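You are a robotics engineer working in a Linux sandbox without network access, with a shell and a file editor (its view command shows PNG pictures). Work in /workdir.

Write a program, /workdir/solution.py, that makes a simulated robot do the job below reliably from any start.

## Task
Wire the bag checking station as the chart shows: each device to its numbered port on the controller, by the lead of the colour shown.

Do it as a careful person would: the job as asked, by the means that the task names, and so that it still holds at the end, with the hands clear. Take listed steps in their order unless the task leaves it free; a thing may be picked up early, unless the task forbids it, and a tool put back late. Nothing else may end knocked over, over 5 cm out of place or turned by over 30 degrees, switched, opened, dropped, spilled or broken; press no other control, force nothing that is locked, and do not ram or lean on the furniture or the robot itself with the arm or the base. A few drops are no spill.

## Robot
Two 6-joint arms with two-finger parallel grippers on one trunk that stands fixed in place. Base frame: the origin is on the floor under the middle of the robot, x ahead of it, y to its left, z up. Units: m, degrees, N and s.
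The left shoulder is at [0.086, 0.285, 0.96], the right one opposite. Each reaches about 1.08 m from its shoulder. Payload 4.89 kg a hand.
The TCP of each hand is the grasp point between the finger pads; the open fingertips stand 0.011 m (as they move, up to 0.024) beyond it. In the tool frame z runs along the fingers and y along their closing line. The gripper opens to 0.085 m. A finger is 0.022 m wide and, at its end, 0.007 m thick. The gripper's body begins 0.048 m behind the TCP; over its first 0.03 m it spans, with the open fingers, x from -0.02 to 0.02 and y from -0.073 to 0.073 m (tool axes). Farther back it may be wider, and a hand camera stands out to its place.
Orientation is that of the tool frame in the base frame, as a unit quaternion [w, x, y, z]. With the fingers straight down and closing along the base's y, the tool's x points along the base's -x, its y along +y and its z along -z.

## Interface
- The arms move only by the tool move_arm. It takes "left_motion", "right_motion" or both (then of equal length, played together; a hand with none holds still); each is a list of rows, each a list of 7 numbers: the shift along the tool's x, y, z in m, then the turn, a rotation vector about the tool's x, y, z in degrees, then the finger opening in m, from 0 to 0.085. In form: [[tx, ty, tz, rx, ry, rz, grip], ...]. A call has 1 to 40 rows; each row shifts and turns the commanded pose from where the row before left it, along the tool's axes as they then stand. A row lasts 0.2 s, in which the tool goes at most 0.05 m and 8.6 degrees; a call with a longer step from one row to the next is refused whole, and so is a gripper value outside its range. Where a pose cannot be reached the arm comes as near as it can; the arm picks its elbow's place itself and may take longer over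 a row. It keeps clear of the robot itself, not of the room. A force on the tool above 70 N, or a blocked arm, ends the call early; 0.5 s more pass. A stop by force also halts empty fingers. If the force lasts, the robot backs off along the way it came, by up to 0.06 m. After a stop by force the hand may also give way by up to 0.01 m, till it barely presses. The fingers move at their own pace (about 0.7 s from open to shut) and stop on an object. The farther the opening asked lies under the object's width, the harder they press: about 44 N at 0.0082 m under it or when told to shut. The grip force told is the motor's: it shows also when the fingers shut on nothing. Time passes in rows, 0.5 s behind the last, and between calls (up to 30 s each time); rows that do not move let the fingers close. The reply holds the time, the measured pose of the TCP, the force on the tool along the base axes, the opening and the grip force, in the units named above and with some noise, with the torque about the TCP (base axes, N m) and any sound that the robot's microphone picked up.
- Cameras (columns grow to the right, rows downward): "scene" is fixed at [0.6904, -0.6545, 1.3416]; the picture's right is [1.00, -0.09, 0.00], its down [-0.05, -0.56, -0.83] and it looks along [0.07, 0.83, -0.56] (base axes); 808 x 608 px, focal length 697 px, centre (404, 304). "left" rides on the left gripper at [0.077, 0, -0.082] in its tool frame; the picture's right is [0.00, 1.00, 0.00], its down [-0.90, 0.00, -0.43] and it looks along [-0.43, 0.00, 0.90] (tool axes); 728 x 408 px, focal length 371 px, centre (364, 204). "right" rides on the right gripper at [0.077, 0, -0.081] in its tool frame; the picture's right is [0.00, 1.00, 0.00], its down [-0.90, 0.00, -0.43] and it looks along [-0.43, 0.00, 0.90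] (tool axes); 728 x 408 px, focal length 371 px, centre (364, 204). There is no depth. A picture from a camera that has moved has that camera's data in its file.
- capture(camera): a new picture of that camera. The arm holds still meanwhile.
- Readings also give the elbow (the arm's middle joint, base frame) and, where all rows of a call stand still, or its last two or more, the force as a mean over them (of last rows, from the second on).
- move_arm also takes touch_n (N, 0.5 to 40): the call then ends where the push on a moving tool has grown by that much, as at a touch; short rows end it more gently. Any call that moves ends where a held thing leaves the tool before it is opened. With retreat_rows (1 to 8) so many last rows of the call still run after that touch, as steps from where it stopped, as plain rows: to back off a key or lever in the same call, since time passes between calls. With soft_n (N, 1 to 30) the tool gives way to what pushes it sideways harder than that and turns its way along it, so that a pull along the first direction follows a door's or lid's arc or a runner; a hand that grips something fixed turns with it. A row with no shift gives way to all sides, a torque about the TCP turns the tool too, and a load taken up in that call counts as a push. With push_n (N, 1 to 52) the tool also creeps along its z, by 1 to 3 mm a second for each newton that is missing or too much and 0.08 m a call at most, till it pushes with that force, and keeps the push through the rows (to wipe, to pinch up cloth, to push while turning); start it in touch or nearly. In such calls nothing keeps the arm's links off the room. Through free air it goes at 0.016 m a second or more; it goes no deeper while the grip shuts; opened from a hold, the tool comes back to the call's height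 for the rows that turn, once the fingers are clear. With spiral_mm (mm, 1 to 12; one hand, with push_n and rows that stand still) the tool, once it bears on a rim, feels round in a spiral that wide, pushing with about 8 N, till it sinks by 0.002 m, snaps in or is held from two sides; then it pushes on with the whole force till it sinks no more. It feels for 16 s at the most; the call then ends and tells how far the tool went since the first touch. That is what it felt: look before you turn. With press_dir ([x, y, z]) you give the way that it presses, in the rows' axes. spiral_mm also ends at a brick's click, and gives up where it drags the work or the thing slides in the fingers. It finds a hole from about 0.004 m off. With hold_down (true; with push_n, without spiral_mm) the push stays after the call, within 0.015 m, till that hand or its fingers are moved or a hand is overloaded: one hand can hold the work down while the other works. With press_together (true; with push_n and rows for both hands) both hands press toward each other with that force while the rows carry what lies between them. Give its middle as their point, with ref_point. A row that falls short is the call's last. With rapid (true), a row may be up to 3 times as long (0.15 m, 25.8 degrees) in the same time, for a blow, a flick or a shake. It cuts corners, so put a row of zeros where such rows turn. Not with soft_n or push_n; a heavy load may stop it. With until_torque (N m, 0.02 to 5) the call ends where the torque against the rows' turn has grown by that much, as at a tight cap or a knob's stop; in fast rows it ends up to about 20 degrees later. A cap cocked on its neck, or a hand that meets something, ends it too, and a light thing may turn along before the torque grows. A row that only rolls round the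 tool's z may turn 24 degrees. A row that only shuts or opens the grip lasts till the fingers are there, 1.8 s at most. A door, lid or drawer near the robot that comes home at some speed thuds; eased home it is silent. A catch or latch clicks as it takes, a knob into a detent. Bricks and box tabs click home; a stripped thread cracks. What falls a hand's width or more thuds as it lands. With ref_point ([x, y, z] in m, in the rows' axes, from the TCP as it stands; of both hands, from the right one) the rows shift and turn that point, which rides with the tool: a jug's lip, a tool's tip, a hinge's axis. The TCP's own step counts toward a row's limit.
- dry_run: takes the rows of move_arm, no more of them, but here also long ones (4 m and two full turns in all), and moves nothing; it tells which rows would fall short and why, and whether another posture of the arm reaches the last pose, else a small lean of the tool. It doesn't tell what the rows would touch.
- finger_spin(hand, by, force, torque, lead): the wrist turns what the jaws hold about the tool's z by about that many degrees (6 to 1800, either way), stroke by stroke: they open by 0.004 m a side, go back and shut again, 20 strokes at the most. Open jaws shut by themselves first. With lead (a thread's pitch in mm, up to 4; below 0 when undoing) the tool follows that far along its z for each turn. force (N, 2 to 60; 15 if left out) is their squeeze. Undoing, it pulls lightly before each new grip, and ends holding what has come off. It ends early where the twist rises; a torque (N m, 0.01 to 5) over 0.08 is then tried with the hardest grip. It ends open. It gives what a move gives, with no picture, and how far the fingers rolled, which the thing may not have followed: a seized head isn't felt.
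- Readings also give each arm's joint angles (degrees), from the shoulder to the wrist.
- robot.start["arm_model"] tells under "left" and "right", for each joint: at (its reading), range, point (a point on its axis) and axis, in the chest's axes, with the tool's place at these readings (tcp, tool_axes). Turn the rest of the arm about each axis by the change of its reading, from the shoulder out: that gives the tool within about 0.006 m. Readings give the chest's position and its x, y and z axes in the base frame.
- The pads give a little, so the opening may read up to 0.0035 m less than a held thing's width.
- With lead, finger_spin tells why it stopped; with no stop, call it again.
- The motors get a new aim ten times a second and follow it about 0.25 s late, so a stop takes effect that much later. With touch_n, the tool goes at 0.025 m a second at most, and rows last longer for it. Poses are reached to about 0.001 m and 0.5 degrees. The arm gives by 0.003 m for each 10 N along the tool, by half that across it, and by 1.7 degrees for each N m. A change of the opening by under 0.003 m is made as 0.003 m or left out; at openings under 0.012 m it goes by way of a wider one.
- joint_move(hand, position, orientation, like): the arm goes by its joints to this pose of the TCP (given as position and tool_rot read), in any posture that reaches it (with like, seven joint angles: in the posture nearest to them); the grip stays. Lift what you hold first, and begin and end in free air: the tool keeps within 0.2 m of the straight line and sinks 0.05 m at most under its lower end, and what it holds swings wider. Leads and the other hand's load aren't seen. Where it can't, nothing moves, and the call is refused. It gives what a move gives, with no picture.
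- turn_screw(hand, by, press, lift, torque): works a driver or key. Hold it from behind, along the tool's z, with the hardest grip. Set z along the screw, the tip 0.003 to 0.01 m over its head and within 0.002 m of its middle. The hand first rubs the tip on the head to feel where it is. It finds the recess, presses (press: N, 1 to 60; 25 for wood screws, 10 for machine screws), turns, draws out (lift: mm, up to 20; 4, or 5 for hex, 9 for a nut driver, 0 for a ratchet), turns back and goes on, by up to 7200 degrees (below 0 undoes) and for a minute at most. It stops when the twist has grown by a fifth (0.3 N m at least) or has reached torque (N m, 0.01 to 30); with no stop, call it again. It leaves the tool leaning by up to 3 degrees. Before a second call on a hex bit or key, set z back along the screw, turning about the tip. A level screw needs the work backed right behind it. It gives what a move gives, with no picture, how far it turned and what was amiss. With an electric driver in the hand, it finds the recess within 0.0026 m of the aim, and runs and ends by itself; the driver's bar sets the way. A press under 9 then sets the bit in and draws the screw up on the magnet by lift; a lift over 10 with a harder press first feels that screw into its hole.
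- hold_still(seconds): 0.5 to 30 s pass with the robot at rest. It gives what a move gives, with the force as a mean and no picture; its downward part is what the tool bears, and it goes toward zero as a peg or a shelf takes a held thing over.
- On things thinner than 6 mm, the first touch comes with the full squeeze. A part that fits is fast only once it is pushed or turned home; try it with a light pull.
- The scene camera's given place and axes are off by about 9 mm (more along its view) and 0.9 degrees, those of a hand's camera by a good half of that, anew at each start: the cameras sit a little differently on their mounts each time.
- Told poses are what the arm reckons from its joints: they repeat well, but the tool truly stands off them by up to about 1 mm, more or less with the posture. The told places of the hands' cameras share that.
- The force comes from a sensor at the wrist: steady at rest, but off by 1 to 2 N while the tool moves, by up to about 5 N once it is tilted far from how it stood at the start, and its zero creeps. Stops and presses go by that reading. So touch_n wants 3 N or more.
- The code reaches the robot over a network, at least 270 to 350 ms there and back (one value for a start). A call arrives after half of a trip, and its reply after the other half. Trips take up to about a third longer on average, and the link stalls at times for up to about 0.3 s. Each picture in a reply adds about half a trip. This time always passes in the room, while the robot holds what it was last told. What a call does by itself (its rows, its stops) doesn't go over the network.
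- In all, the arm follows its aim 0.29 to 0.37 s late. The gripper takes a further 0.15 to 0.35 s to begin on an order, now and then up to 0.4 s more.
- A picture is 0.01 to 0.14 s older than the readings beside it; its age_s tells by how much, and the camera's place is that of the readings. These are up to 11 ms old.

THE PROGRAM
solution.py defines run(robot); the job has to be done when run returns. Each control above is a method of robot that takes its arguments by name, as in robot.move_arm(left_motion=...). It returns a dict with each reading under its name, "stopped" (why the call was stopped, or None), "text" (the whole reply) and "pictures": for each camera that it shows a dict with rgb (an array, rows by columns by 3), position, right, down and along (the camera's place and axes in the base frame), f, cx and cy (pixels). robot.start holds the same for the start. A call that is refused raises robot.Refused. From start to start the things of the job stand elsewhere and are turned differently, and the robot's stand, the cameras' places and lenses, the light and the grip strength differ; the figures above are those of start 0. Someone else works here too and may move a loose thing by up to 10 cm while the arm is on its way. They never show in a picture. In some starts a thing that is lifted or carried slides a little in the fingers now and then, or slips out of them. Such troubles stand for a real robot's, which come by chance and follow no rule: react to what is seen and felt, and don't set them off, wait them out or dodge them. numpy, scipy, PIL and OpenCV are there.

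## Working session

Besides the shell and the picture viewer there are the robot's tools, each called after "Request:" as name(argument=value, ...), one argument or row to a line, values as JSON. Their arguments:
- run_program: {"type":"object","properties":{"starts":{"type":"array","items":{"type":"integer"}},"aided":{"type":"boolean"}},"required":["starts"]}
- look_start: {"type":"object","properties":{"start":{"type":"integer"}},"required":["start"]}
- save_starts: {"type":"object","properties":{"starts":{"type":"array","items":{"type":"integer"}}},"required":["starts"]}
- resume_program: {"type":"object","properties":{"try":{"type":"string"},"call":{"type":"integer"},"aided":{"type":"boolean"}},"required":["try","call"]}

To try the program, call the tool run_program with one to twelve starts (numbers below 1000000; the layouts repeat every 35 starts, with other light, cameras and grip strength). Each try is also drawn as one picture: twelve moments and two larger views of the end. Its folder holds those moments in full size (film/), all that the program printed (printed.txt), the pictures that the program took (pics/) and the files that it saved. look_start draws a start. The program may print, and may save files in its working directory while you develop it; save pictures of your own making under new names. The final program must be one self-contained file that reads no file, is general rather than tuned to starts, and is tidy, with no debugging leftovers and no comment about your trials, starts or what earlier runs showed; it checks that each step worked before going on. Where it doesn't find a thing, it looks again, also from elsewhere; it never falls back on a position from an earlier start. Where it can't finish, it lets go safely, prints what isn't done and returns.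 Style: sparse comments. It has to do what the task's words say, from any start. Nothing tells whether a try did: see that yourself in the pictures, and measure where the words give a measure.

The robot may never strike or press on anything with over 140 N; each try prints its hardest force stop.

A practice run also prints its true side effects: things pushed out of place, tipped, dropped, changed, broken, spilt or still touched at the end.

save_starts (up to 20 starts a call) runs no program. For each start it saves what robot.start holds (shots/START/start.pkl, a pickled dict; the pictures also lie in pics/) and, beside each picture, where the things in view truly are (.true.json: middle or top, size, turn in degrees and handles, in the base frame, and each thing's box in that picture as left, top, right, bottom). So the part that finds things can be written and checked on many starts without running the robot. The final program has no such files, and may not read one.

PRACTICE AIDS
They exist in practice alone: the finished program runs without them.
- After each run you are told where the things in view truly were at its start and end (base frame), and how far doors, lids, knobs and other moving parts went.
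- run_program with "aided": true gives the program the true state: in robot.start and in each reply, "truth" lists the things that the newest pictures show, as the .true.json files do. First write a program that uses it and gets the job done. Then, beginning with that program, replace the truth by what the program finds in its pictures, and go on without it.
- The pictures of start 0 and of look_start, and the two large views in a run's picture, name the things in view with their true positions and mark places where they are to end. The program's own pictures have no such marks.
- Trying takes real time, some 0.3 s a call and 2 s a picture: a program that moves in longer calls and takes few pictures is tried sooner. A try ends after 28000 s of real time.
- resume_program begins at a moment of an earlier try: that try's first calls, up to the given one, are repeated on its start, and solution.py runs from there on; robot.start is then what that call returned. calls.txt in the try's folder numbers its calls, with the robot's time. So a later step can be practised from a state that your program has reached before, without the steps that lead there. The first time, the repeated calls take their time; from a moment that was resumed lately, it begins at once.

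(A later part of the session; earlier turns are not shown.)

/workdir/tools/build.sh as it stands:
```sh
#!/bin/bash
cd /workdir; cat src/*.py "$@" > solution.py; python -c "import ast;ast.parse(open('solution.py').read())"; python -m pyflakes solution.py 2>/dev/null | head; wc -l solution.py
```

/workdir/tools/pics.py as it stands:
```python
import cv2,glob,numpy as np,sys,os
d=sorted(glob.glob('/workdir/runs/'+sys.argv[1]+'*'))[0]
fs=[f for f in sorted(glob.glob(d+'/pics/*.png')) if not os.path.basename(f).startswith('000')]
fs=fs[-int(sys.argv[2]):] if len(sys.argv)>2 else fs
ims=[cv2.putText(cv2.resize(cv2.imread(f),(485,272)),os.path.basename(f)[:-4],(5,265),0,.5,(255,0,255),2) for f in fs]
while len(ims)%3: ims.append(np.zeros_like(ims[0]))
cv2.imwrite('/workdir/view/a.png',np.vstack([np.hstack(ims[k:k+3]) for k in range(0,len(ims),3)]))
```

View /workdir/view/a.png

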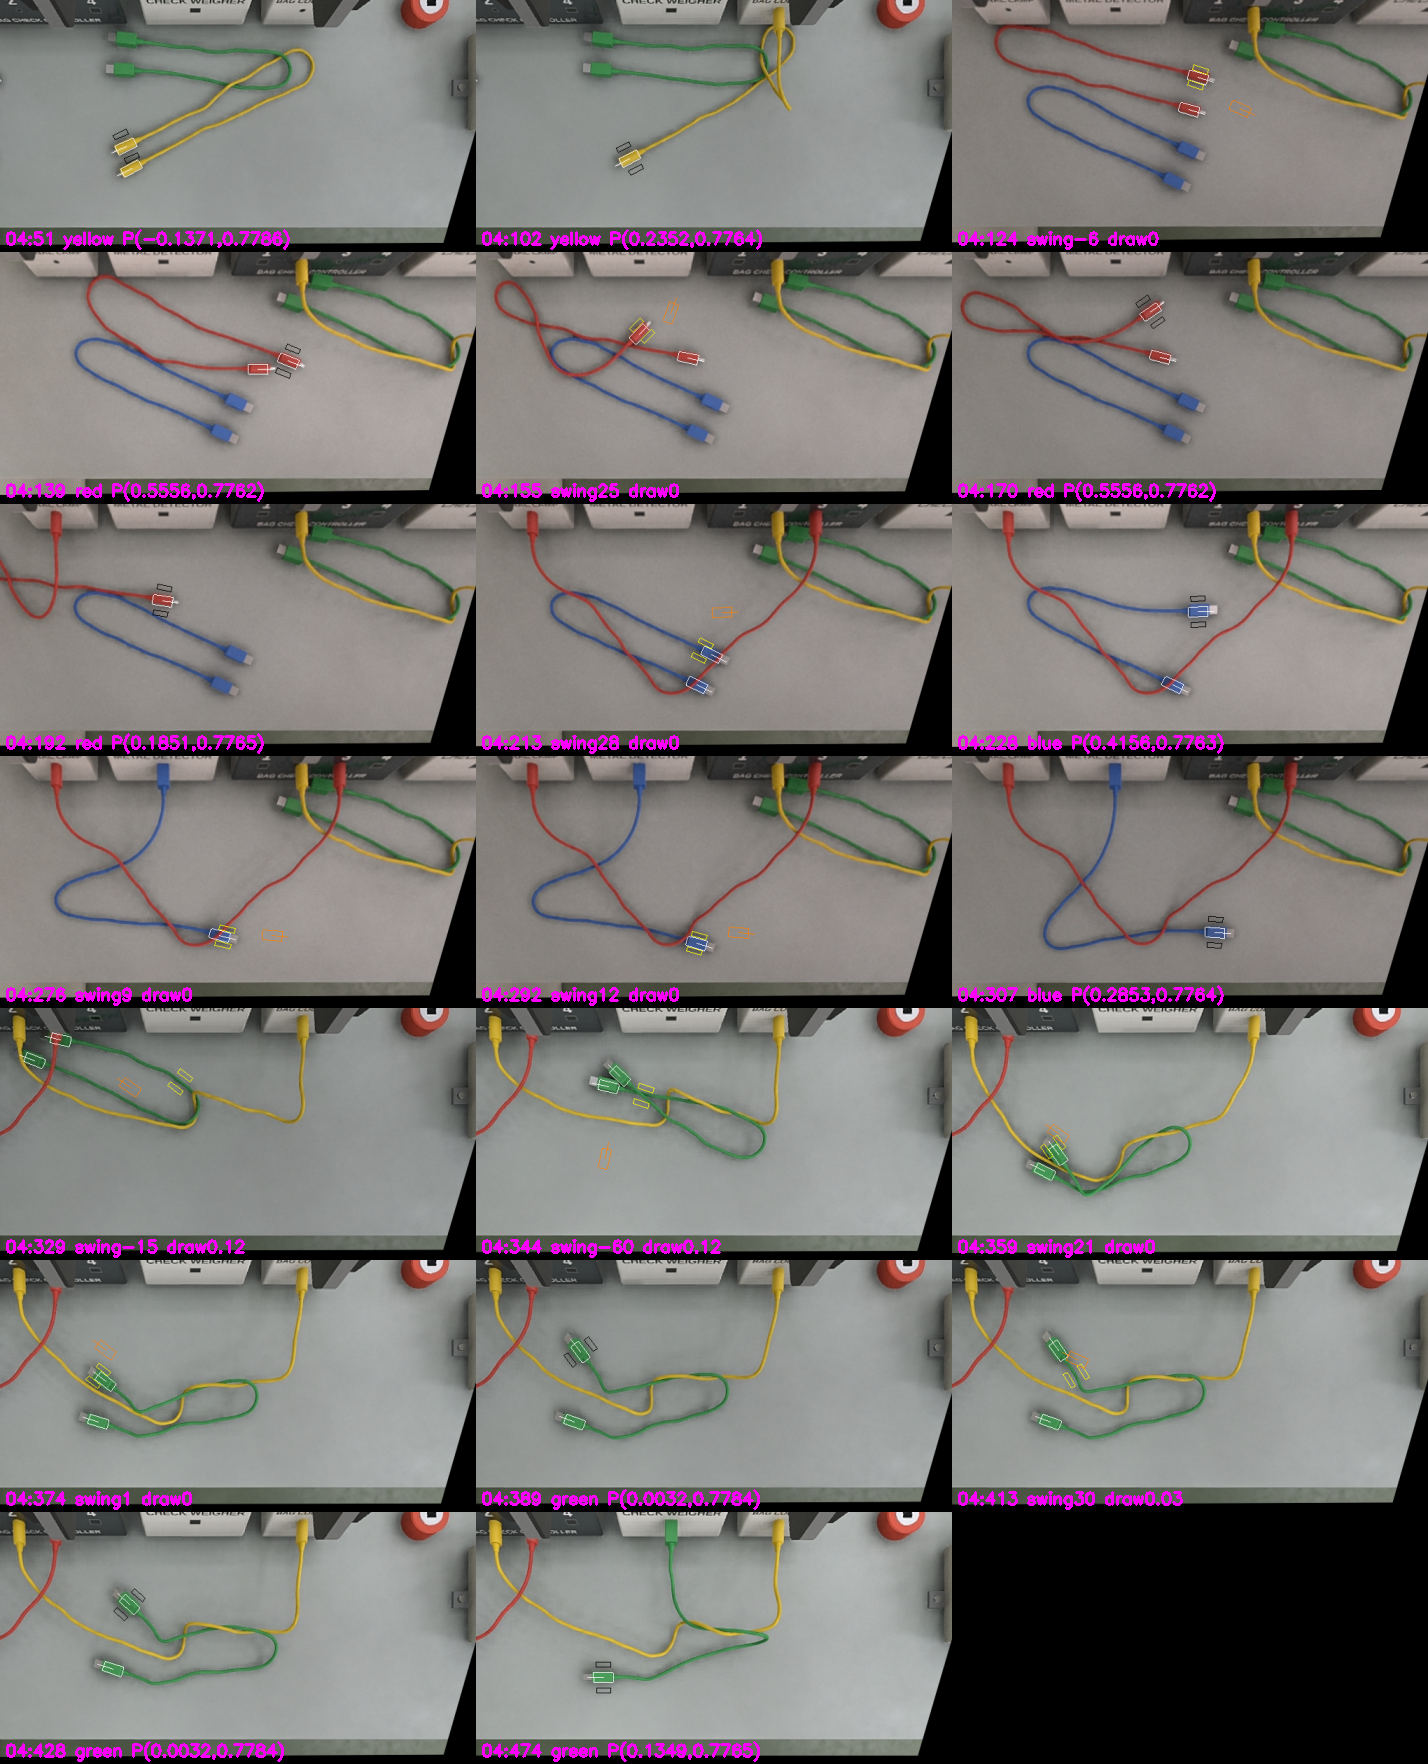

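```bash
cd /workdir && tools/build.sh && diff -r /tmp/src_071 src; grep -n "pickle\|open(\|_say\|STATE\|truth\|_Rec" solution.py; awk 'length>140' solution.py | wc -l; cp solution.py /tmp/solution_final_candidate.py; md5sum solution.py
```

```text
1971 solution.py
diff -r /tmp/src_071/20_station.py src/20_station.py
157a158
>     in_doubt: bool = False
diff -r /tmp/src_071/35_table.py src/35_table.py
162c162
< def cord_offset(view, colour, pinch, table):
---
> def cord_offset(view, colour, pinch, height):
165c165
<     middle = pinch.point * [1, 1, 0] + (table + 0.002) * UP - 0.006 * (pinch.tilt > 0) * toward(pinch.heading)
---
>     middle = pinch.point * [1, 1, 0] + height * UP - 0.006 * (pinch.tilt > 0) * toward(pinch.heading)
diff -r /tmp/src_071/40_plan.py src/40_plan.py
216c216,230
<     return np.array(points[:len(points) - unseen])
---
>     return raise_cord(np.array(points[:len(points) - unseen]), view.pose()[0], maps)
> 
> 
> def raise_cord(cord, eye, maps):
>     """Moves a cord's points from the table toward the eye, along the smoothest line that all views show."""
>     steps = np.arange(30)
>     points = cord[:, None] + (eye - cord)[:, None] * (0.002 * steps / (eye[2] - cord[:, 2:]))[..., None]
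>     shown = sum(sample(level, view.pixels(points)) for view, level in maps.items()) - 0.15 * (steps > 0) - 0.005 * steps
>     bend = 0.1 * (steps - steps[:, None]) ** 2
>     for k in range(1, len(cord)):
>         shown[k] += (shown[k - 1] - bend).max(1)
>     line = [np.argmax(shown[-1])]
>     for row in shown[-2::-1]:
>         line.append(np.argmax(row - bend[line[-1]]))
>     return points[np.arange(len(cord)), line[::-1]]
234c248
<     """Where the cord lies on the table and can be pinched."""
---
>     """Where the cord can be pinched, best where it lies on the table."""
251c265,266
<             cost = 0.005 * k + 2 * slack + 0.004 * min(crowding, 200) + 0.3 * tries + 0.001 * pinches[0].tilt
---
>             aloft = cord[k][2] > bench.table + 0.009
>             cost = 0.005 * k + 2 * slack + 0.004 * min(crowding, 200) + 0.3 * tries + 0.001 * pinches[0].tilt + 0.25 * aloft
diff -r /tmp/src_071/60_job.py src/60_job.py
289a290,291
>             if self.arms.width(hand) < 0.002:
>                 raise Trouble("the plug slipped out of the fingers")
358c360
<         offset = cord_offset(self.arms.look(hand), lead.colour, pinch, self.benches[hand].table)
---
>         offset = cord_offset(self.arms.look(hand), lead.colour, pinch, drag.site.place[2])
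433a436,438
>         self.deliver(hand, plug, port)
> 
>     def deliver(self, hand, plug, port):
439c444
<         port.used = True
---
>         port.used = port.in_doubt = True
441c446
<         port.seated = plug.colour
---
>         port.seated, port.in_doubt = plug.colour, False
445a451,453
>         for port in lead.ports:
>             if port.in_doubt:
>                 return self.review(lead, port)
478a487,499
>     def draw_out(self, hand, seat, out):
>         """Takes a plug that hangs in its port's mouth by the body; gives it as it is then held."""
>         inward = self.benches[hand].front.inward
>         grasp = plug_grasp(seat)
>         grasp.point -= out * inward + 0.004 * UP
>         self.arms.openings[hand] = grasp.opening
>         self.travel(hand, grasp.pose(0.04))
>         self.guarded(hand, [grasp.pose()], within=0.002, touch_n=5.5)
>         self.arms.grip(hand, 0.0)
>         place, axes = self.arms.pose(hand)
>         self.arms.go({hand: [(place - 0.02 * inward, axes)]}, step=0.005)
>         return replace(seat, pose=np.r_[seat.place - (out + 0.02) * inward, seat.pose[3:]])
> 
480,481c501,502
<         """Looks whether the plug is right home, and presses it there if it stands out."""
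<         hand, port.home = self.hands_for(lead, port)[0], False
---
>         """Looks whether the plug is right home; presses it there if it stands out a little, else puts it in anew."""
>         hand, port.home, port.in_doubt = self.hands_for(lead, port)[0], False, False
483c504
<         for presses_left in (2, 1, 0):
---
>         for tries_left in (2, 1, 0):
486c507
<             if port.home or not port.seated or not presses_left:
---
>             if port.home or not port.seated or not tries_left:
488,492c509,517
<             behind = self.behind(hand, seat, port)
<             self.arms.openings[hand] = behind.opening
<             self.travel(hand, behind.pose(0.04))
<             self.press_home(hand, seat, port)
<             self.release(hand)
---
>             if out > 0.004:
>                 port.seated, port.in_doubt = "", True
>                 self.deliver(hand, self.draw_out(hand, seat, out), port)
>             else:
>                 behind = self.behind(hand, seat, port)
>                 self.arms.openings[hand] = behind.opening
>                 self.travel(hand, behind.pose(0.04))
>                 self.press_home(hand, seat, port)
>                 self.release(hand)
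520c545
<         for _ in range(5):
---
>         for _ in range(6):
529c554
<             if all(port.home for port in self.ports):
---
>             if all(port.home for port in self.ports) and "pop" not in self.arms.heard:
2
4ede5460a848195d41763044a103f057  solution.py
```

Request:
run_program(
  starts=[700,701,702,703,704,705,706,707,708,709,710,711],
)

```text
start 700: the program ran to its end; ended at 790 s after 335 calls; force stops 0; side effects: none; picture: runs/079_start700/film.png
truly, at the start (base frame, m): blue lead middle [0.76, 0.264, 0.743]; blue plug middle [0.68, 0.153, 0.747], turned 154.0 degrees; blue plug middle [0.723, 0.132, 0.747], turned 154.0 degrees; yellow lead middle [0.667, -0.148, 0.743]; yellow plug middle [0.681, 0.017, 0.747], turned -11.0 degrees; yellow plug middle [0.696, 0.01, 0.747], turned -3.0 degrees; red lead middle [0.846, 0.398, 0.743]; red plug middle [0.8, 0.25, 0.747], turned 155.0 degrees; red plug middle [0.843, 0.23, 0.747], turned 155.0 degrees; green lead middle [0.743, -0.09, 0.744]; green plug middle [0.823, 0.031, 0.747], turned -38.0 degrees; green plug middle [0.842, -0.011, 0.747], turned -34.0 degrees
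truly, at the end (base frame, m): blue lead middle [0.741, 0.254, 0.76]; blue plug middle [0.872, 0.185, 0.778], turned -90.0 degrees; blue plug middle [0.872, 0.315, 0.778], turned -90.0 degrees; yellow lead middle [0.739, -0.051, 0.756]; yellow plug middle [0.871, 0.135, 0.778], turned -89.0 degrees; yellow plug middle [0.87, -0.235, 0.778], turned -91.0 degrees; red lead middle [0.737, 0.269, 0.755]; red plug middle [0.871, 0.085, 0.778], turned -91.0 degrees; red plug middle [0.871, 0.455, 0.778], turned -90.0 degrees; green lead middle [0.742, -0.022, 0.759]; green plug middle [0.872, 0.035, 0.778], turned -90.0 degrees; green plug middle [0.872, -0.095, 0.778], turned -90.0 degrees
yellow lead: there is no room to take the plug
red lead: a move was stopped: stopped in row 8 (left hand): the force on the tool changed by as much as was asked; the commanded pose now lies on the row's line, as far along as the tool got

start 701: the program ran to its end; ended at 621 s after 280 calls; force stops 0; side effects: none; picture: runs/079_start701/film.png
truly, at the start (base frame, m): blue lead middle [0.627, 0.333, 0.743]; blue plug middle [0.634, 0.196, 0.747], turned -167.0 degrees; blue plug middle [0.681, 0.207, 0.747], turned -167.0 degrees; yellow lead middle [0.671, -0.067, 0.743]; yellow plug middle [0.662, 0.098, 0.747], turned -5.0 degrees; yellow plug middle [0.709, 0.094, 0.747], turned -5.0 degrees; red lead middle [0.717, 0.294, 0.743]; red plug middle [0.758, 0.134, 0.747], turned -157.0 degrees; red plug middle [0.803, 0.153, 0.747], turned -157.0 degrees; green lead middle [0.849, -0.069, 0.743]; green plug middle [0.806, 0.057, 0.747], turned 16.0 degrees; green plug middle [0.852, 0.07, 0.747], turned 16.0 degrees
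truly, at the end (base frame, m): blue lead middle [0.741, 0.26, 0.76]; blue plug middle [0.871, 0.185, 0.778], turned -90.0 degrees; blue plug middle [0.871, 0.315, 0.778], turned -90.0 degrees; yellow lead middle [0.739, -0.051, 0.758]; yellow plug middle [0.869, 0.135, 0.778], turned -90.0 degrees; yellow plug middle [0.871, -0.235, 0.778], turned -90.0 degrees; red lead middle [0.74, 0.269, 0.756]; red plug middle [0.87, 0.085, 0.778], turned -91.0 degrees; red plug middle [0.871, 0.455, 0.778], turned -89.0 degrees; green lead middle [0.742, -0.026, 0.757]; green plug middle [0.872, 0.035, 0.778], turned -90.0 degrees; green plug middle [0.872, -0.095, 0.778], turned -90.0 degrees

start 702: the program ran to its end; ended at 1032 s after 440 calls; force stops 0; side effects: none; picture: runs/079_start702/film.png
truly, at the start (base frame, m): blue lead middle [0.605, 0.404, 0.741]; blue plug middle [0.658, 0.278, 0.747], turned -147.0 degrees; blue plug middle [0.698, 0.304, 0.747], turned -147.0 degrees; yellow lead middle [0.772, -0.052, 0.744]; yellow plug middle [0.672, 0.079, 0.747], turned 21.0 degrees; yellow plug middle [0.715, 0.102, 0.747], turned 25.0 degrees; red lead middle [0.824, 0.344, 0.743]; red plug middle [0.795, 0.182, 0.747], turned 178.0 degrees; red plug middle [0.843, 0.18, 0.747], turned 178.0 degrees; green lead middle [0.749, -0.097, 0.744]; green plug middle [0.782, 0.031, 0.747], turned -25.0 degrees; green plug middle [0.84, 0.012, 0.747], turned -36.0 degrees
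truly, at the end (base frame, m): blue lead middle [0.742, 0.31, 0.759]; blue plug middle [0.872, 0.235, 0.778], turned -90.0 degrees; blue plug middle [0.872, 0.365, 0.778], turned -90.0 degrees; yellow lead middle [0.774, -0.01, 0.765]; yellow plug middle [0.87, 0.184, 0.778], turned -88.0 degrees; yellow plug middle [0.87, -0.184, 0.778], turned -92.0 degrees; red lead middle [0.74, 0.317, 0.756]; red plug middle [0.87, 0.135, 0.778], turned -90.0 degrees; red plug middle [0.871, 0.505, 0.778], turned -89.0 degrees; green lead middle [0.832, -0.038, 0.773]; green plug middle [0.871, 0.085, 0.778], turned -90.0 degrees; green plug middle [0.872, -0.045, 0.778], turned 90.0 degrees; cracked wheel middle [0.771, -0.59, 0.824], turned -90.0 degrees
green lead: the plug is no longer where it was
green lead: a move was stopped: stopped in row 8 (right hand): the force on the tool changed by as much as was asked; the commanded pose now lies on the row's line, as far along as the tool got
green lead: the fingers came down on something
green lead: the fingers came down on something

start 703: the program ran to its end; ended at 693 s after 290 calls; force stops 0; side effects: none; picture: runs/079_start703/film.png
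truly, at the start (base frame, m): blue lead middle [0.614, 0.34, 0.743]; blue plug middle [0.634, 0.204, 0.747], turned -161.0 degrees; blue plug middle [0.68, 0.22, 0.747], turned -161.0 degrees; yellow lead middle [0.685, -0.136, 0.743]; yellow plug middle [0.662, 0.028, 0.747], turned -1.0 degrees; yellow plug middle [0.71, 0.027, 0.747], turned -1.0 degrees; red lead middle [0.729, 0.386, 0.743]; red plug middle [0.804, 0.239, 0.747], turned -145.0 degrees; red plug middle [0.843, 0.267, 0.747], turned -145.0 degrees; green lead middle [0.857, 0.008, 0.743]; green plug middle [0.812, 0.123, 0.747], turned 30.0 degrees; green plug middle [0.854, 0.148, 0.747], turned 30.0 degrees
truly, at the end (base frame, m): blue lead middle [0.741, 0.301, 0.761]; blue plug middle [0.872, 0.235, 0.778], turned -90.0 degrees; blue plug middle [0.872, 0.365, 0.778], turned -90.0 degrees; yellow lead middle [0.741, 0.001, 0.754]; yellow plug middle [0.87, 0.185, 0.778], turned -91.0 degrees; yellow plug middle [0.871, -0.185, 0.778], turned -90.0 degrees; red lead middle [0.758, 0.32, 0.765]; red plug middle [0.871, 0.504, 0.778], turned -88.0 degrees; red plug middle [0.87, 0.135, 0.779], turned -90.0 degrees; green lead middle [0.745, 0.042, 0.759]; green plug middle [0.872, 0.085, 0.778], turned -90.0 degrees; green plug middle [0.872, -0.045, 0.778], turned -90.0 degrees; cracked wheel middle [0.771, -0.59, 0.824], turned -90.0 degrees

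start 704: the program ran to its end; ended at 707 s after 312 calls; force stops 0; side effects: none; picture: runs/079_start704/film.png
truly, at the start (base frame, m): blue lead middle [0.703, 0.305, 0.743]; blue plug middle [0.668, 0.173, 0.747], turned 175.0 degrees; blue plug middle [0.715, 0.169, 0.747], turned 175.0 degrees; yellow lead middle [0.591, -0.116, 0.717]; yellow plug middle [0.634, 0.038, 0.747], turned 154.0 degrees; yellow plug middle [0.677, 0.013, 0.747], turned -33.0 degrees; red lead middle [0.823, 0.284, 0.743]; red plug middle [0.777, 0.126, 0.747], turned 172.0 degrees; red plug middle [0.824, 0.119, 0.747], turned 172.0 degrees; green lead middle [0.813, -0.136, 0.743]; green plug middle [0.778, -0.003, 0.747], turned 5.0 degrees; green plug middle [0.826, 0.001, 0.747], turned 5.0 degrees
truly, at the end (base frame, m): blue lead middle [0.741, 0.252, 0.759]; blue plug middle [0.872, 0.185, 0.778], turned -90.0 degrees; blue plug middle [0.872, 0.315, 0.778], turned -90.0 degrees; yellow lead middle [0.739, -0.047, 0.761]; yellow plug middle [0.87, 0.135, 0.778], turned -73.0 degrees; yellow plug middle [0.871, -0.235, 0.778], turned -90.0 degrees; red lead middle [0.784, 0.299, 0.76]; red plug middle [0.871, 0.085, 0.778], turned -91.0 degrees; red plug middle [0.871, 0.455, 0.778], turned -90.0 degrees; green lead middle [0.743, -0.045, 0.76]; green plug middle [0.872, 0.035, 0.778], turned -90.0 degrees; green plug middle [0.872, -0.095, 0.778], turned -90.0 degrees; cracked wheel middle [0.771, -0.64, 0.824], turned -90.0 degrees

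start 705: the program ran to its end; ended at 810 s after 340 calls; force stops 0; side effects: none; picture: runs/079_start705/film.png
truly, at the start (base frame, m): blue lead middle [0.706, 0.308, 0.743]; blue plug middle [0.688, 0.172, 0.747], turned -178.0 degrees; blue plug middle [0.736, 0.174, 0.747], turned -178.0 degrees; yellow lead middle [0.682, -0.139, 0.743]; yellow plug middle [0.653, 0.024, 0.747], turned 2.0 degrees; yellow plug middle [0.701, 0.025, 0.747], turned 2.0 degrees; red lead middle [0.813, 0.29, 0.743]; red plug middle [0.797, 0.126, 0.747], turned -177.0 degrees; red plug middle [0.845, 0.128, 0.747], turned -177.0 degrees; green lead middle [0.79, -0.09, 0.743]; green plug middle [0.816, 0.044, 0.747], turned -21.0 degrees; green plug middle [0.861, 0.027, 0.747], turned -21.0 degrees
truly, at the end (base frame, m): blue lead middle [0.741, 0.259, 0.759]; blue plug middle [0.872, 0.185, 0.778], turned -90.0 degrees; blue plug middle [0.871, 0.315, 0.778], turned -90.0 degrees; yellow lead middle [0.739, -0.051, 0.758]; yellow plug middle [0.87, 0.135, 0.779], turned -90.0 degrees; yellow plug middle [0.87, -0.235, 0.778], turned -90.0 degrees; red lead middle [0.738, 0.267, 0.757]; red plug middle [0.87, 0.085, 0.779], turned -91.0 degrees; red plug middle [0.87, 0.455, 0.778], turned -89.0 degrees; green lead middle [0.741, -0.027, 0.759]; green plug middle [0.872, 0.035, 0.778], turned -89.0 degrees; green plug middle [0.872, -0.095, 0.778], turned -91.0 degrees

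start 706: the program ran to its end; ended at 821 s after 332 calls; force stops 0; side effects: none; picture: runs/079_start706/film.png
truly, at the start (base frame, m): blue lead middle [0.776, 0.292, 0.743]; blue plug middle [0.696, 0.18, 0.747], turned 154.0 degrees; blue plug middle [0.739, 0.159, 0.747], turned 154.0 degrees; yellow lead middle [0.598, -0.078, 0.731]; yellow plug middle [0.656, 0.075, 0.747], turned -33.0 degrees; yellow plug middle [0.698, 0.049, 0.747], turned -32.0 degrees; red lead middle [0.86, 0.343, 0.743]; red plug middle [0.827, 0.202, 0.747], turned 144.0 degrees; red plug middle [0.866, 0.174, 0.747], turned 145.0 degrees; green lead middle [0.849, -0.176, 0.743]; green plug middle [0.816, -0.045, 0.747], turned 6.0 degrees; green plug middle [0.864, -0.039, 0.747], turned 6.0 degrees
truly, at the end (base frame, m): blue lead middle [0.753, 0.272, 0.757]; blue plug middle [0.873, 0.185, 0.778], turned -90.0 degrees; blue plug middle [0.872, 0.315, 0.778], turned -90.0 degrees; yellow lead middle [0.739, -0.052, 0.76]; yellow plug middle [0.871, 0.135, 0.779], turned -89.0 degrees; yellow plug middle [0.87, -0.235, 0.778], turned -90.0 degrees; red lead middle [0.778, 0.274, 0.761]; red plug middle [0.87, 0.455, 0.778], turned -90.0 degrees; red plug middle [0.87, 0.086, 0.778], turned -92.0 degrees; green lead middle [0.741, -0.031, 0.758]; green plug middle [0.872, 0.034, 0.778], turned -87.0 degrees; green plug middle [0.872, -0.095, 0.778], turned -90.0 degrees
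red lead: the fingers came down on something

start 707: the program ran to its end; ended at 667 s after 288 calls; force stops 0; side effects: none; picture: runs/079_start707/film.png
truly, at the start (base frame, m): blue lead middle [0.629, 0.309, 0.743]; blue plug middle [0.695, 0.189, 0.747], turned -141.0 degrees; blue plug middle [0.732, 0.219, 0.747], turned -141.0 degrees; yellow lead middle [0.65, -0.157, 0.743]; yellow plug middle [0.656, 0.008, 0.747], turned -11.0 degrees; yellow plug middle [0.703, -0.001, 0.747], turned -11.0 degrees; red lead middle [0.786, 0.415, 0.743]; red plug middle [0.783, 0.25, 0.747], turned -173.0 degrees; red plug middle [0.831, 0.256, 0.747], turned -173.0 degrees; green lead middle [0.809, -0.153, 0.743]; green plug middle [0.754, -0.028, 0.747], turned 14.0 degrees; green plug middle [0.801, -0.017, 0.747], turned 14.0 degrees
truly, at the end (base frame, m): blue lead middle [0.742, 0.261, 0.76]; blue plug middle [0.872, 0.185, 0.779], turned -90.0 degrees; blue plug middle [0.872, 0.315, 0.778], turned -90.0 degrees; yellow lead middle [0.74, -0.049, 0.755]; yellow plug middle [0.871, 0.135, 0.778], turned -90.0 degrees; yellow plug middle [0.871, -0.235, 0.778], turned -90.0 degrees; red lead middle [0.74, 0.268, 0.757]; red plug middle [0.871, 0.085, 0.778], turned -90.0 degrees; red plug middle [0.871, 0.455, 0.778], turned -90.0 degrees; green lead middle [0.742, -0.042, 0.757]; green plug middle [0.873, 0.035, 0.778], turned -90.0 degrees; green plug middle [0.872, -0.095, 0.778], turned -90.0 degrees

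start 708: the program ran to its end; ended at 754 s after 318 calls; force stops 0; side effects: none; picture: runs/079_start708/film.png
truly, at the start (base frame, m): blue lead middle [0.76, 0.204, 0.743]; blue plug middle [0.673, 0.098, 0.747], turned 150.0 degrees; blue plug middle [0.715, 0.074, 0.747], turned 150.0 degrees; yellow lead middle [0.62, -0.153, 0.741]; yellow plug middle [0.679, 0.001, 0.747], turned -30.0 degrees; yellow plug middle [0.721, -0.023, 0.747], turned -30.0 degrees; red lead middle [0.833, 0.346, 0.743]; red plug middle [0.771, 0.202, 0.747], turned 154.0 degrees; red plug middle [0.814, 0.181, 0.747], turned 154.0 degrees; green lead middle [0.844, -0.176, 0.743]; green plug middle [0.786, -0.059, 0.747], turned 27.0 degrees; green plug middle [0.828, -0.037, 0.747], turned 27.0 degrees
truly, at the end (base frame, m): blue lead middle [0.741, 0.255, 0.76]; blue plug middle [0.872, 0.185, 0.778], turned -90.0 degrees; blue plug middle [0.872, 0.315, 0.778], turned -90.0 degrees; yellow lead middle [0.739, -0.049, 0.759]; yellow plug middle [0.871, 0.135, 0.778], turned -90.0 degrees; yellow plug middle [0.87, -0.235, 0.778], turned -91.0 degrees; red lead middle [0.743, 0.27, 0.756]; red plug middle [0.871, 0.085, 0.778], turned -91.0 degrees; red plug middle [0.871, 0.455, 0.778], turned -89.0 degrees; green lead middle [0.742, -0.025, 0.758]; green plug middle [0.872, 0.035, 0.778], turned -90.0 degrees; green plug middle [0.872, -0.095, 0.778], turned -90.0 degrees
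green lead: the fingers came down on something
green lead: a move was stopped: stopped in row 12 (right hand): the force on the tool changed by as much as was asked; the commanded pose now lies on the row's line, as far along as the tool got

start 709: the program ran to its end; ended at 666 s after 283 calls; force stops 0; side effects: none; picture: runs/079_start709/film.png
truly, at the start (base frame, m): blue lead middle [0.682, 0.39, 0.743]; blue plug middle [0.691, 0.253, 0.747], turned -166.0 degrees; blue plug middle [0.738, 0.265, 0.747], turned -166.0 degrees; yellow lead middle [0.663, -0.071, 0.743]; yellow plug middle [0.637, 0.092, 0.747], turned 1.0 degrees; yellow plug middle [0.685, 0.093, 0.747], turned 1.0 degrees; red lead middle [0.827, 0.35, 0.743]; red plug middle [0.808, 0.186, 0.747], turned -178.0 degrees; red plug middle [0.856, 0.187, 0.747], turned -178.0 degrees; green lead middle [0.832, -0.139, 0.743]; green plug middle [0.764, -0.023, 0.747], turned 24.0 degrees; green plug middle [0.808, -0.003, 0.747], turned 24.0 degrees
truly, at the end (base frame, m): blue lead middle [0.742, 0.244, 0.757]; blue plug middle [0.872, 0.185, 0.778], turned -90.0 degrees; blue plug middle [0.873, 0.315, 0.778], turned -90.0 degrees; yellow lead middle [0.739, -0.049, 0.758]; yellow plug middle [0.871, 0.135, 0.778], turned -90.0 degrees; yellow plug middle [0.87, -0.235, 0.778], turned -91.0 degrees; red lead middle [0.738, 0.273, 0.757]; red plug middle [0.87, 0.086, 0.779], turned -92.0 degrees; red plug middle [0.871, 0.455, 0.778], turned -89.0 degrees; green lead middle [0.741, -0.036, 0.758]; green plug middle [0.871, 0.035, 0.778], turned -90.0 degrees; green plug middle [0.873, -0.095, 0.778], turned -90.0 degrees

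start 710: the program ran to its end; ended at 725 s after 309 calls; force stops 0; side effects: none; picture: runs/079_start710/film.png
truly, at the start (base frame, m): blue lead middle [0.629, 0.313, 0.743]; blue plug middle [0.686, 0.188, 0.747], turned -145.0 degrees; blue plug middle [0.725, 0.216, 0.747], turned -145.0 degrees; yellow lead middle [0.758, -0.085, 0.743]; yellow plug middle [0.676, 0.057, 0.747], turned 23.0 degrees; yellow plug middle [0.719, 0.076, 0.747], turned 15.0 degrees; red lead middle [0.838, 0.34, 0.743]; red plug middle [0.812, 0.185, 0.747], turned 165.0 degrees; red plug middle [0.858, 0.172, 0.747], turned 165.0 degrees; green lead middle [0.805, -0.083, 0.745]; green plug middle [0.773, 0.049, 0.747], turned 3.0 degrees; green plug middle [0.815, 0.053, 0.747], turned 4.0 degrees
truly, at the end (base frame, m): blue lead middle [0.742, 0.258, 0.759]; blue plug middle [0.872, 0.185, 0.778], turned -90.0 degrees; blue plug middle [0.872, 0.315, 0.778], turned -90.0 degrees; yellow lead middle [0.791, -0.056, 0.758]; yellow plug middle [0.87, 0.135, 0.779], turned -89.0 degrees; yellow plug middle [0.87, -0.235, 0.779], turned -90.0 degrees; red lead middle [0.74, 0.263, 0.757]; red plug middle [0.87, 0.085, 0.778], turned -91.0 degrees; red plug middle [0.869, 0.455, 0.778], turned -90.0 degrees; green lead middle [0.747, -0.045, 0.774]; green plug middle [0.872, 0.034, 0.778], turned 93.0 degrees; green plug middle [0.871, -0.095, 0.778], turned -90.0 degrees

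start 711: the program ran to its end; ended at 848 s after 354 calls; force stops 0; side effects: none; picture: runs/079_start711/film.png
truly, at the start (base frame, m): blue lead middle [0.635, 0.366, 0.743]; blue plug middle [0.65, 0.229, 0.747], turned -164.0 degrees; blue plug middle [0.696, 0.243, 0.747], turned -164.0 degrees; yellow lead middle [0.762, -0.134, 0.743]; yellow plug middle [0.668, 0.002, 0.747], turned 26.0 degrees; yellow plug middle [0.712, 0.023, 0.747], turned 26.0 degrees; red lead middle [0.734, 0.373, 0.743]; red plug middle [0.759, 0.21, 0.747], turned -163.0 degrees; red plug middle [0.805, 0.224, 0.747], turned -163.0 degrees; green lead middle [0.836, -0.055, 0.743]; green plug middle [0.786, 0.073, 0.747], turned 11.0 degrees; green plug middle [0.833, 0.082, 0.747], turned 11.0 degrees
truly, at the end (base frame, m): blue lead middle [0.741, 0.26, 0.759]; blue plug middle [0.873, 0.185, 0.778], turned -90.0 degrees; blue plug middle [0.871, 0.315, 0.778], turned -90.0 degrees; yellow lead middle [0.745, -0.047, 0.758]; yellow plug middle [0.87, 0.134, 0.777], turned -89.0 degrees; yellow plug middle [0.871, -0.235, 0.778], turned -91.0 degrees; red lead middle [0.74, 0.268, 0.756]; red plug middle [0.871, 0.085, 0.778], turned -91.0 degrees; red plug middle [0.87, 0.455, 0.778], turned -89.0 degrees; green lead middle [0.742, -0.034, 0.758]; green plug middle [0.872, 0.035, 0.778], turned -90.0 degrees; green plug middle [0.872, -0.095, 0.778], turned -90.0 degrees
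blue lead: the fingers came down on something
```

```bash
cd /workdir && python tools/pics.py 079_start704 12
```

```text
(no output)
```

View /workdir/view/a.png

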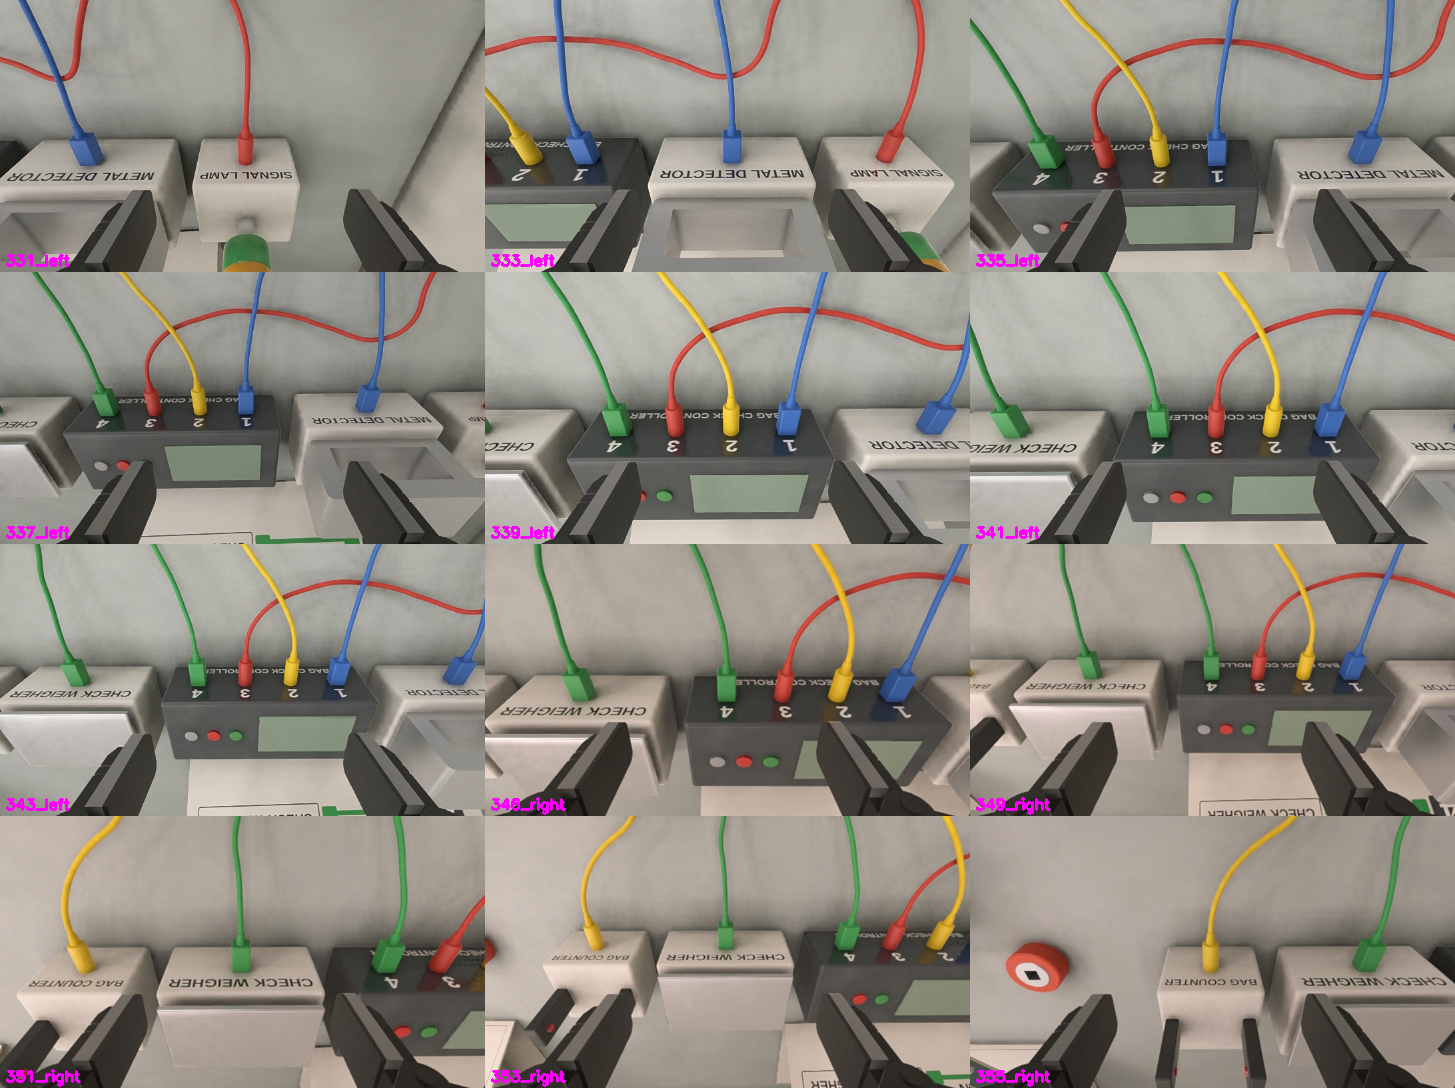

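View /workdir/runs/079_start704/film.png

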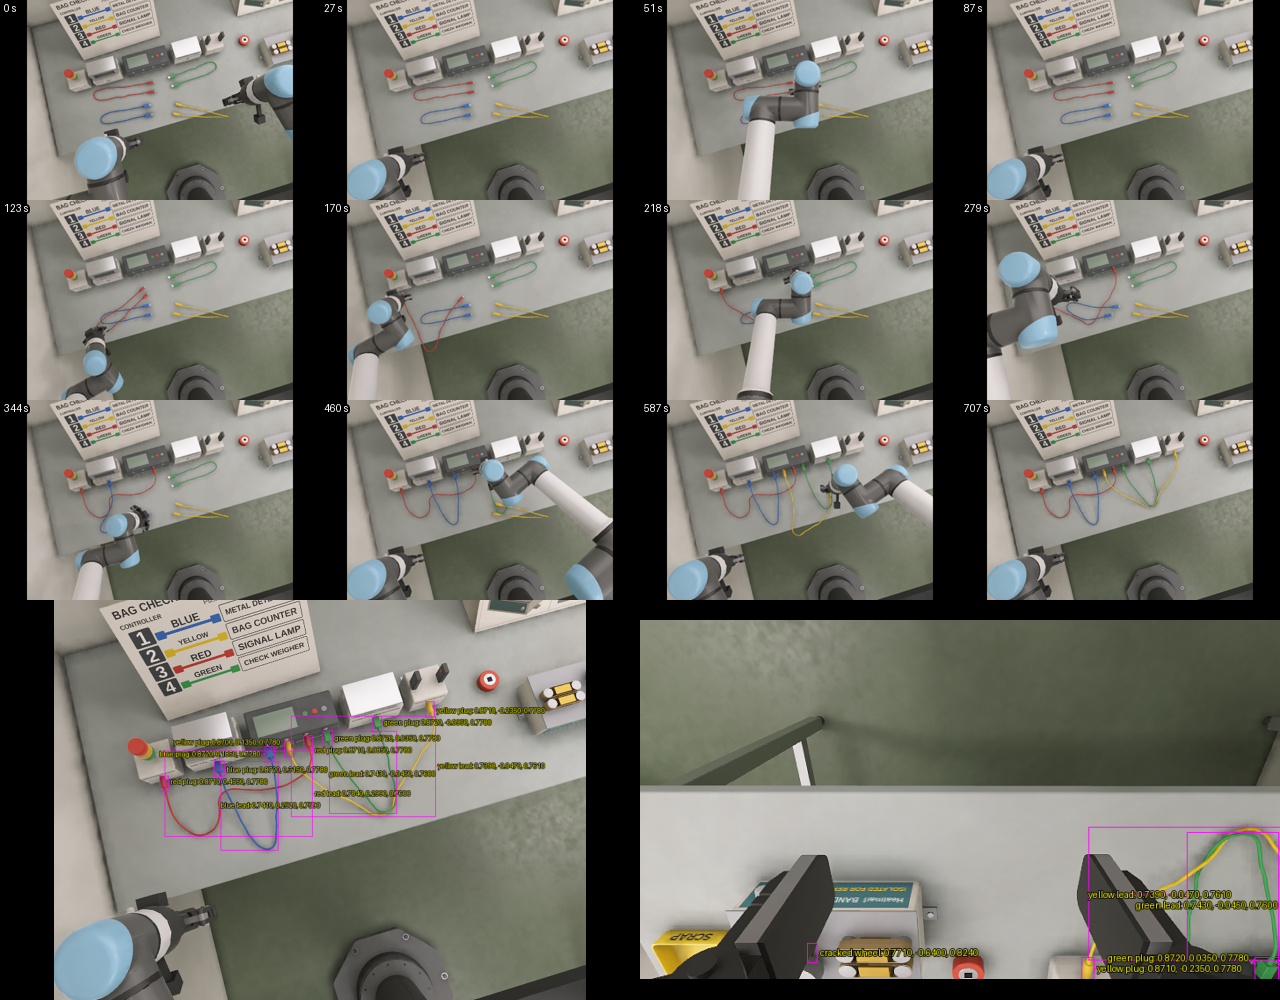

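```bash
cd /workdir; md5sum solution.py; wc solution.py
```

```text
4ede5460a848195d41763044a103f057  solution.py
  1971  11543 100342 solution.py
```

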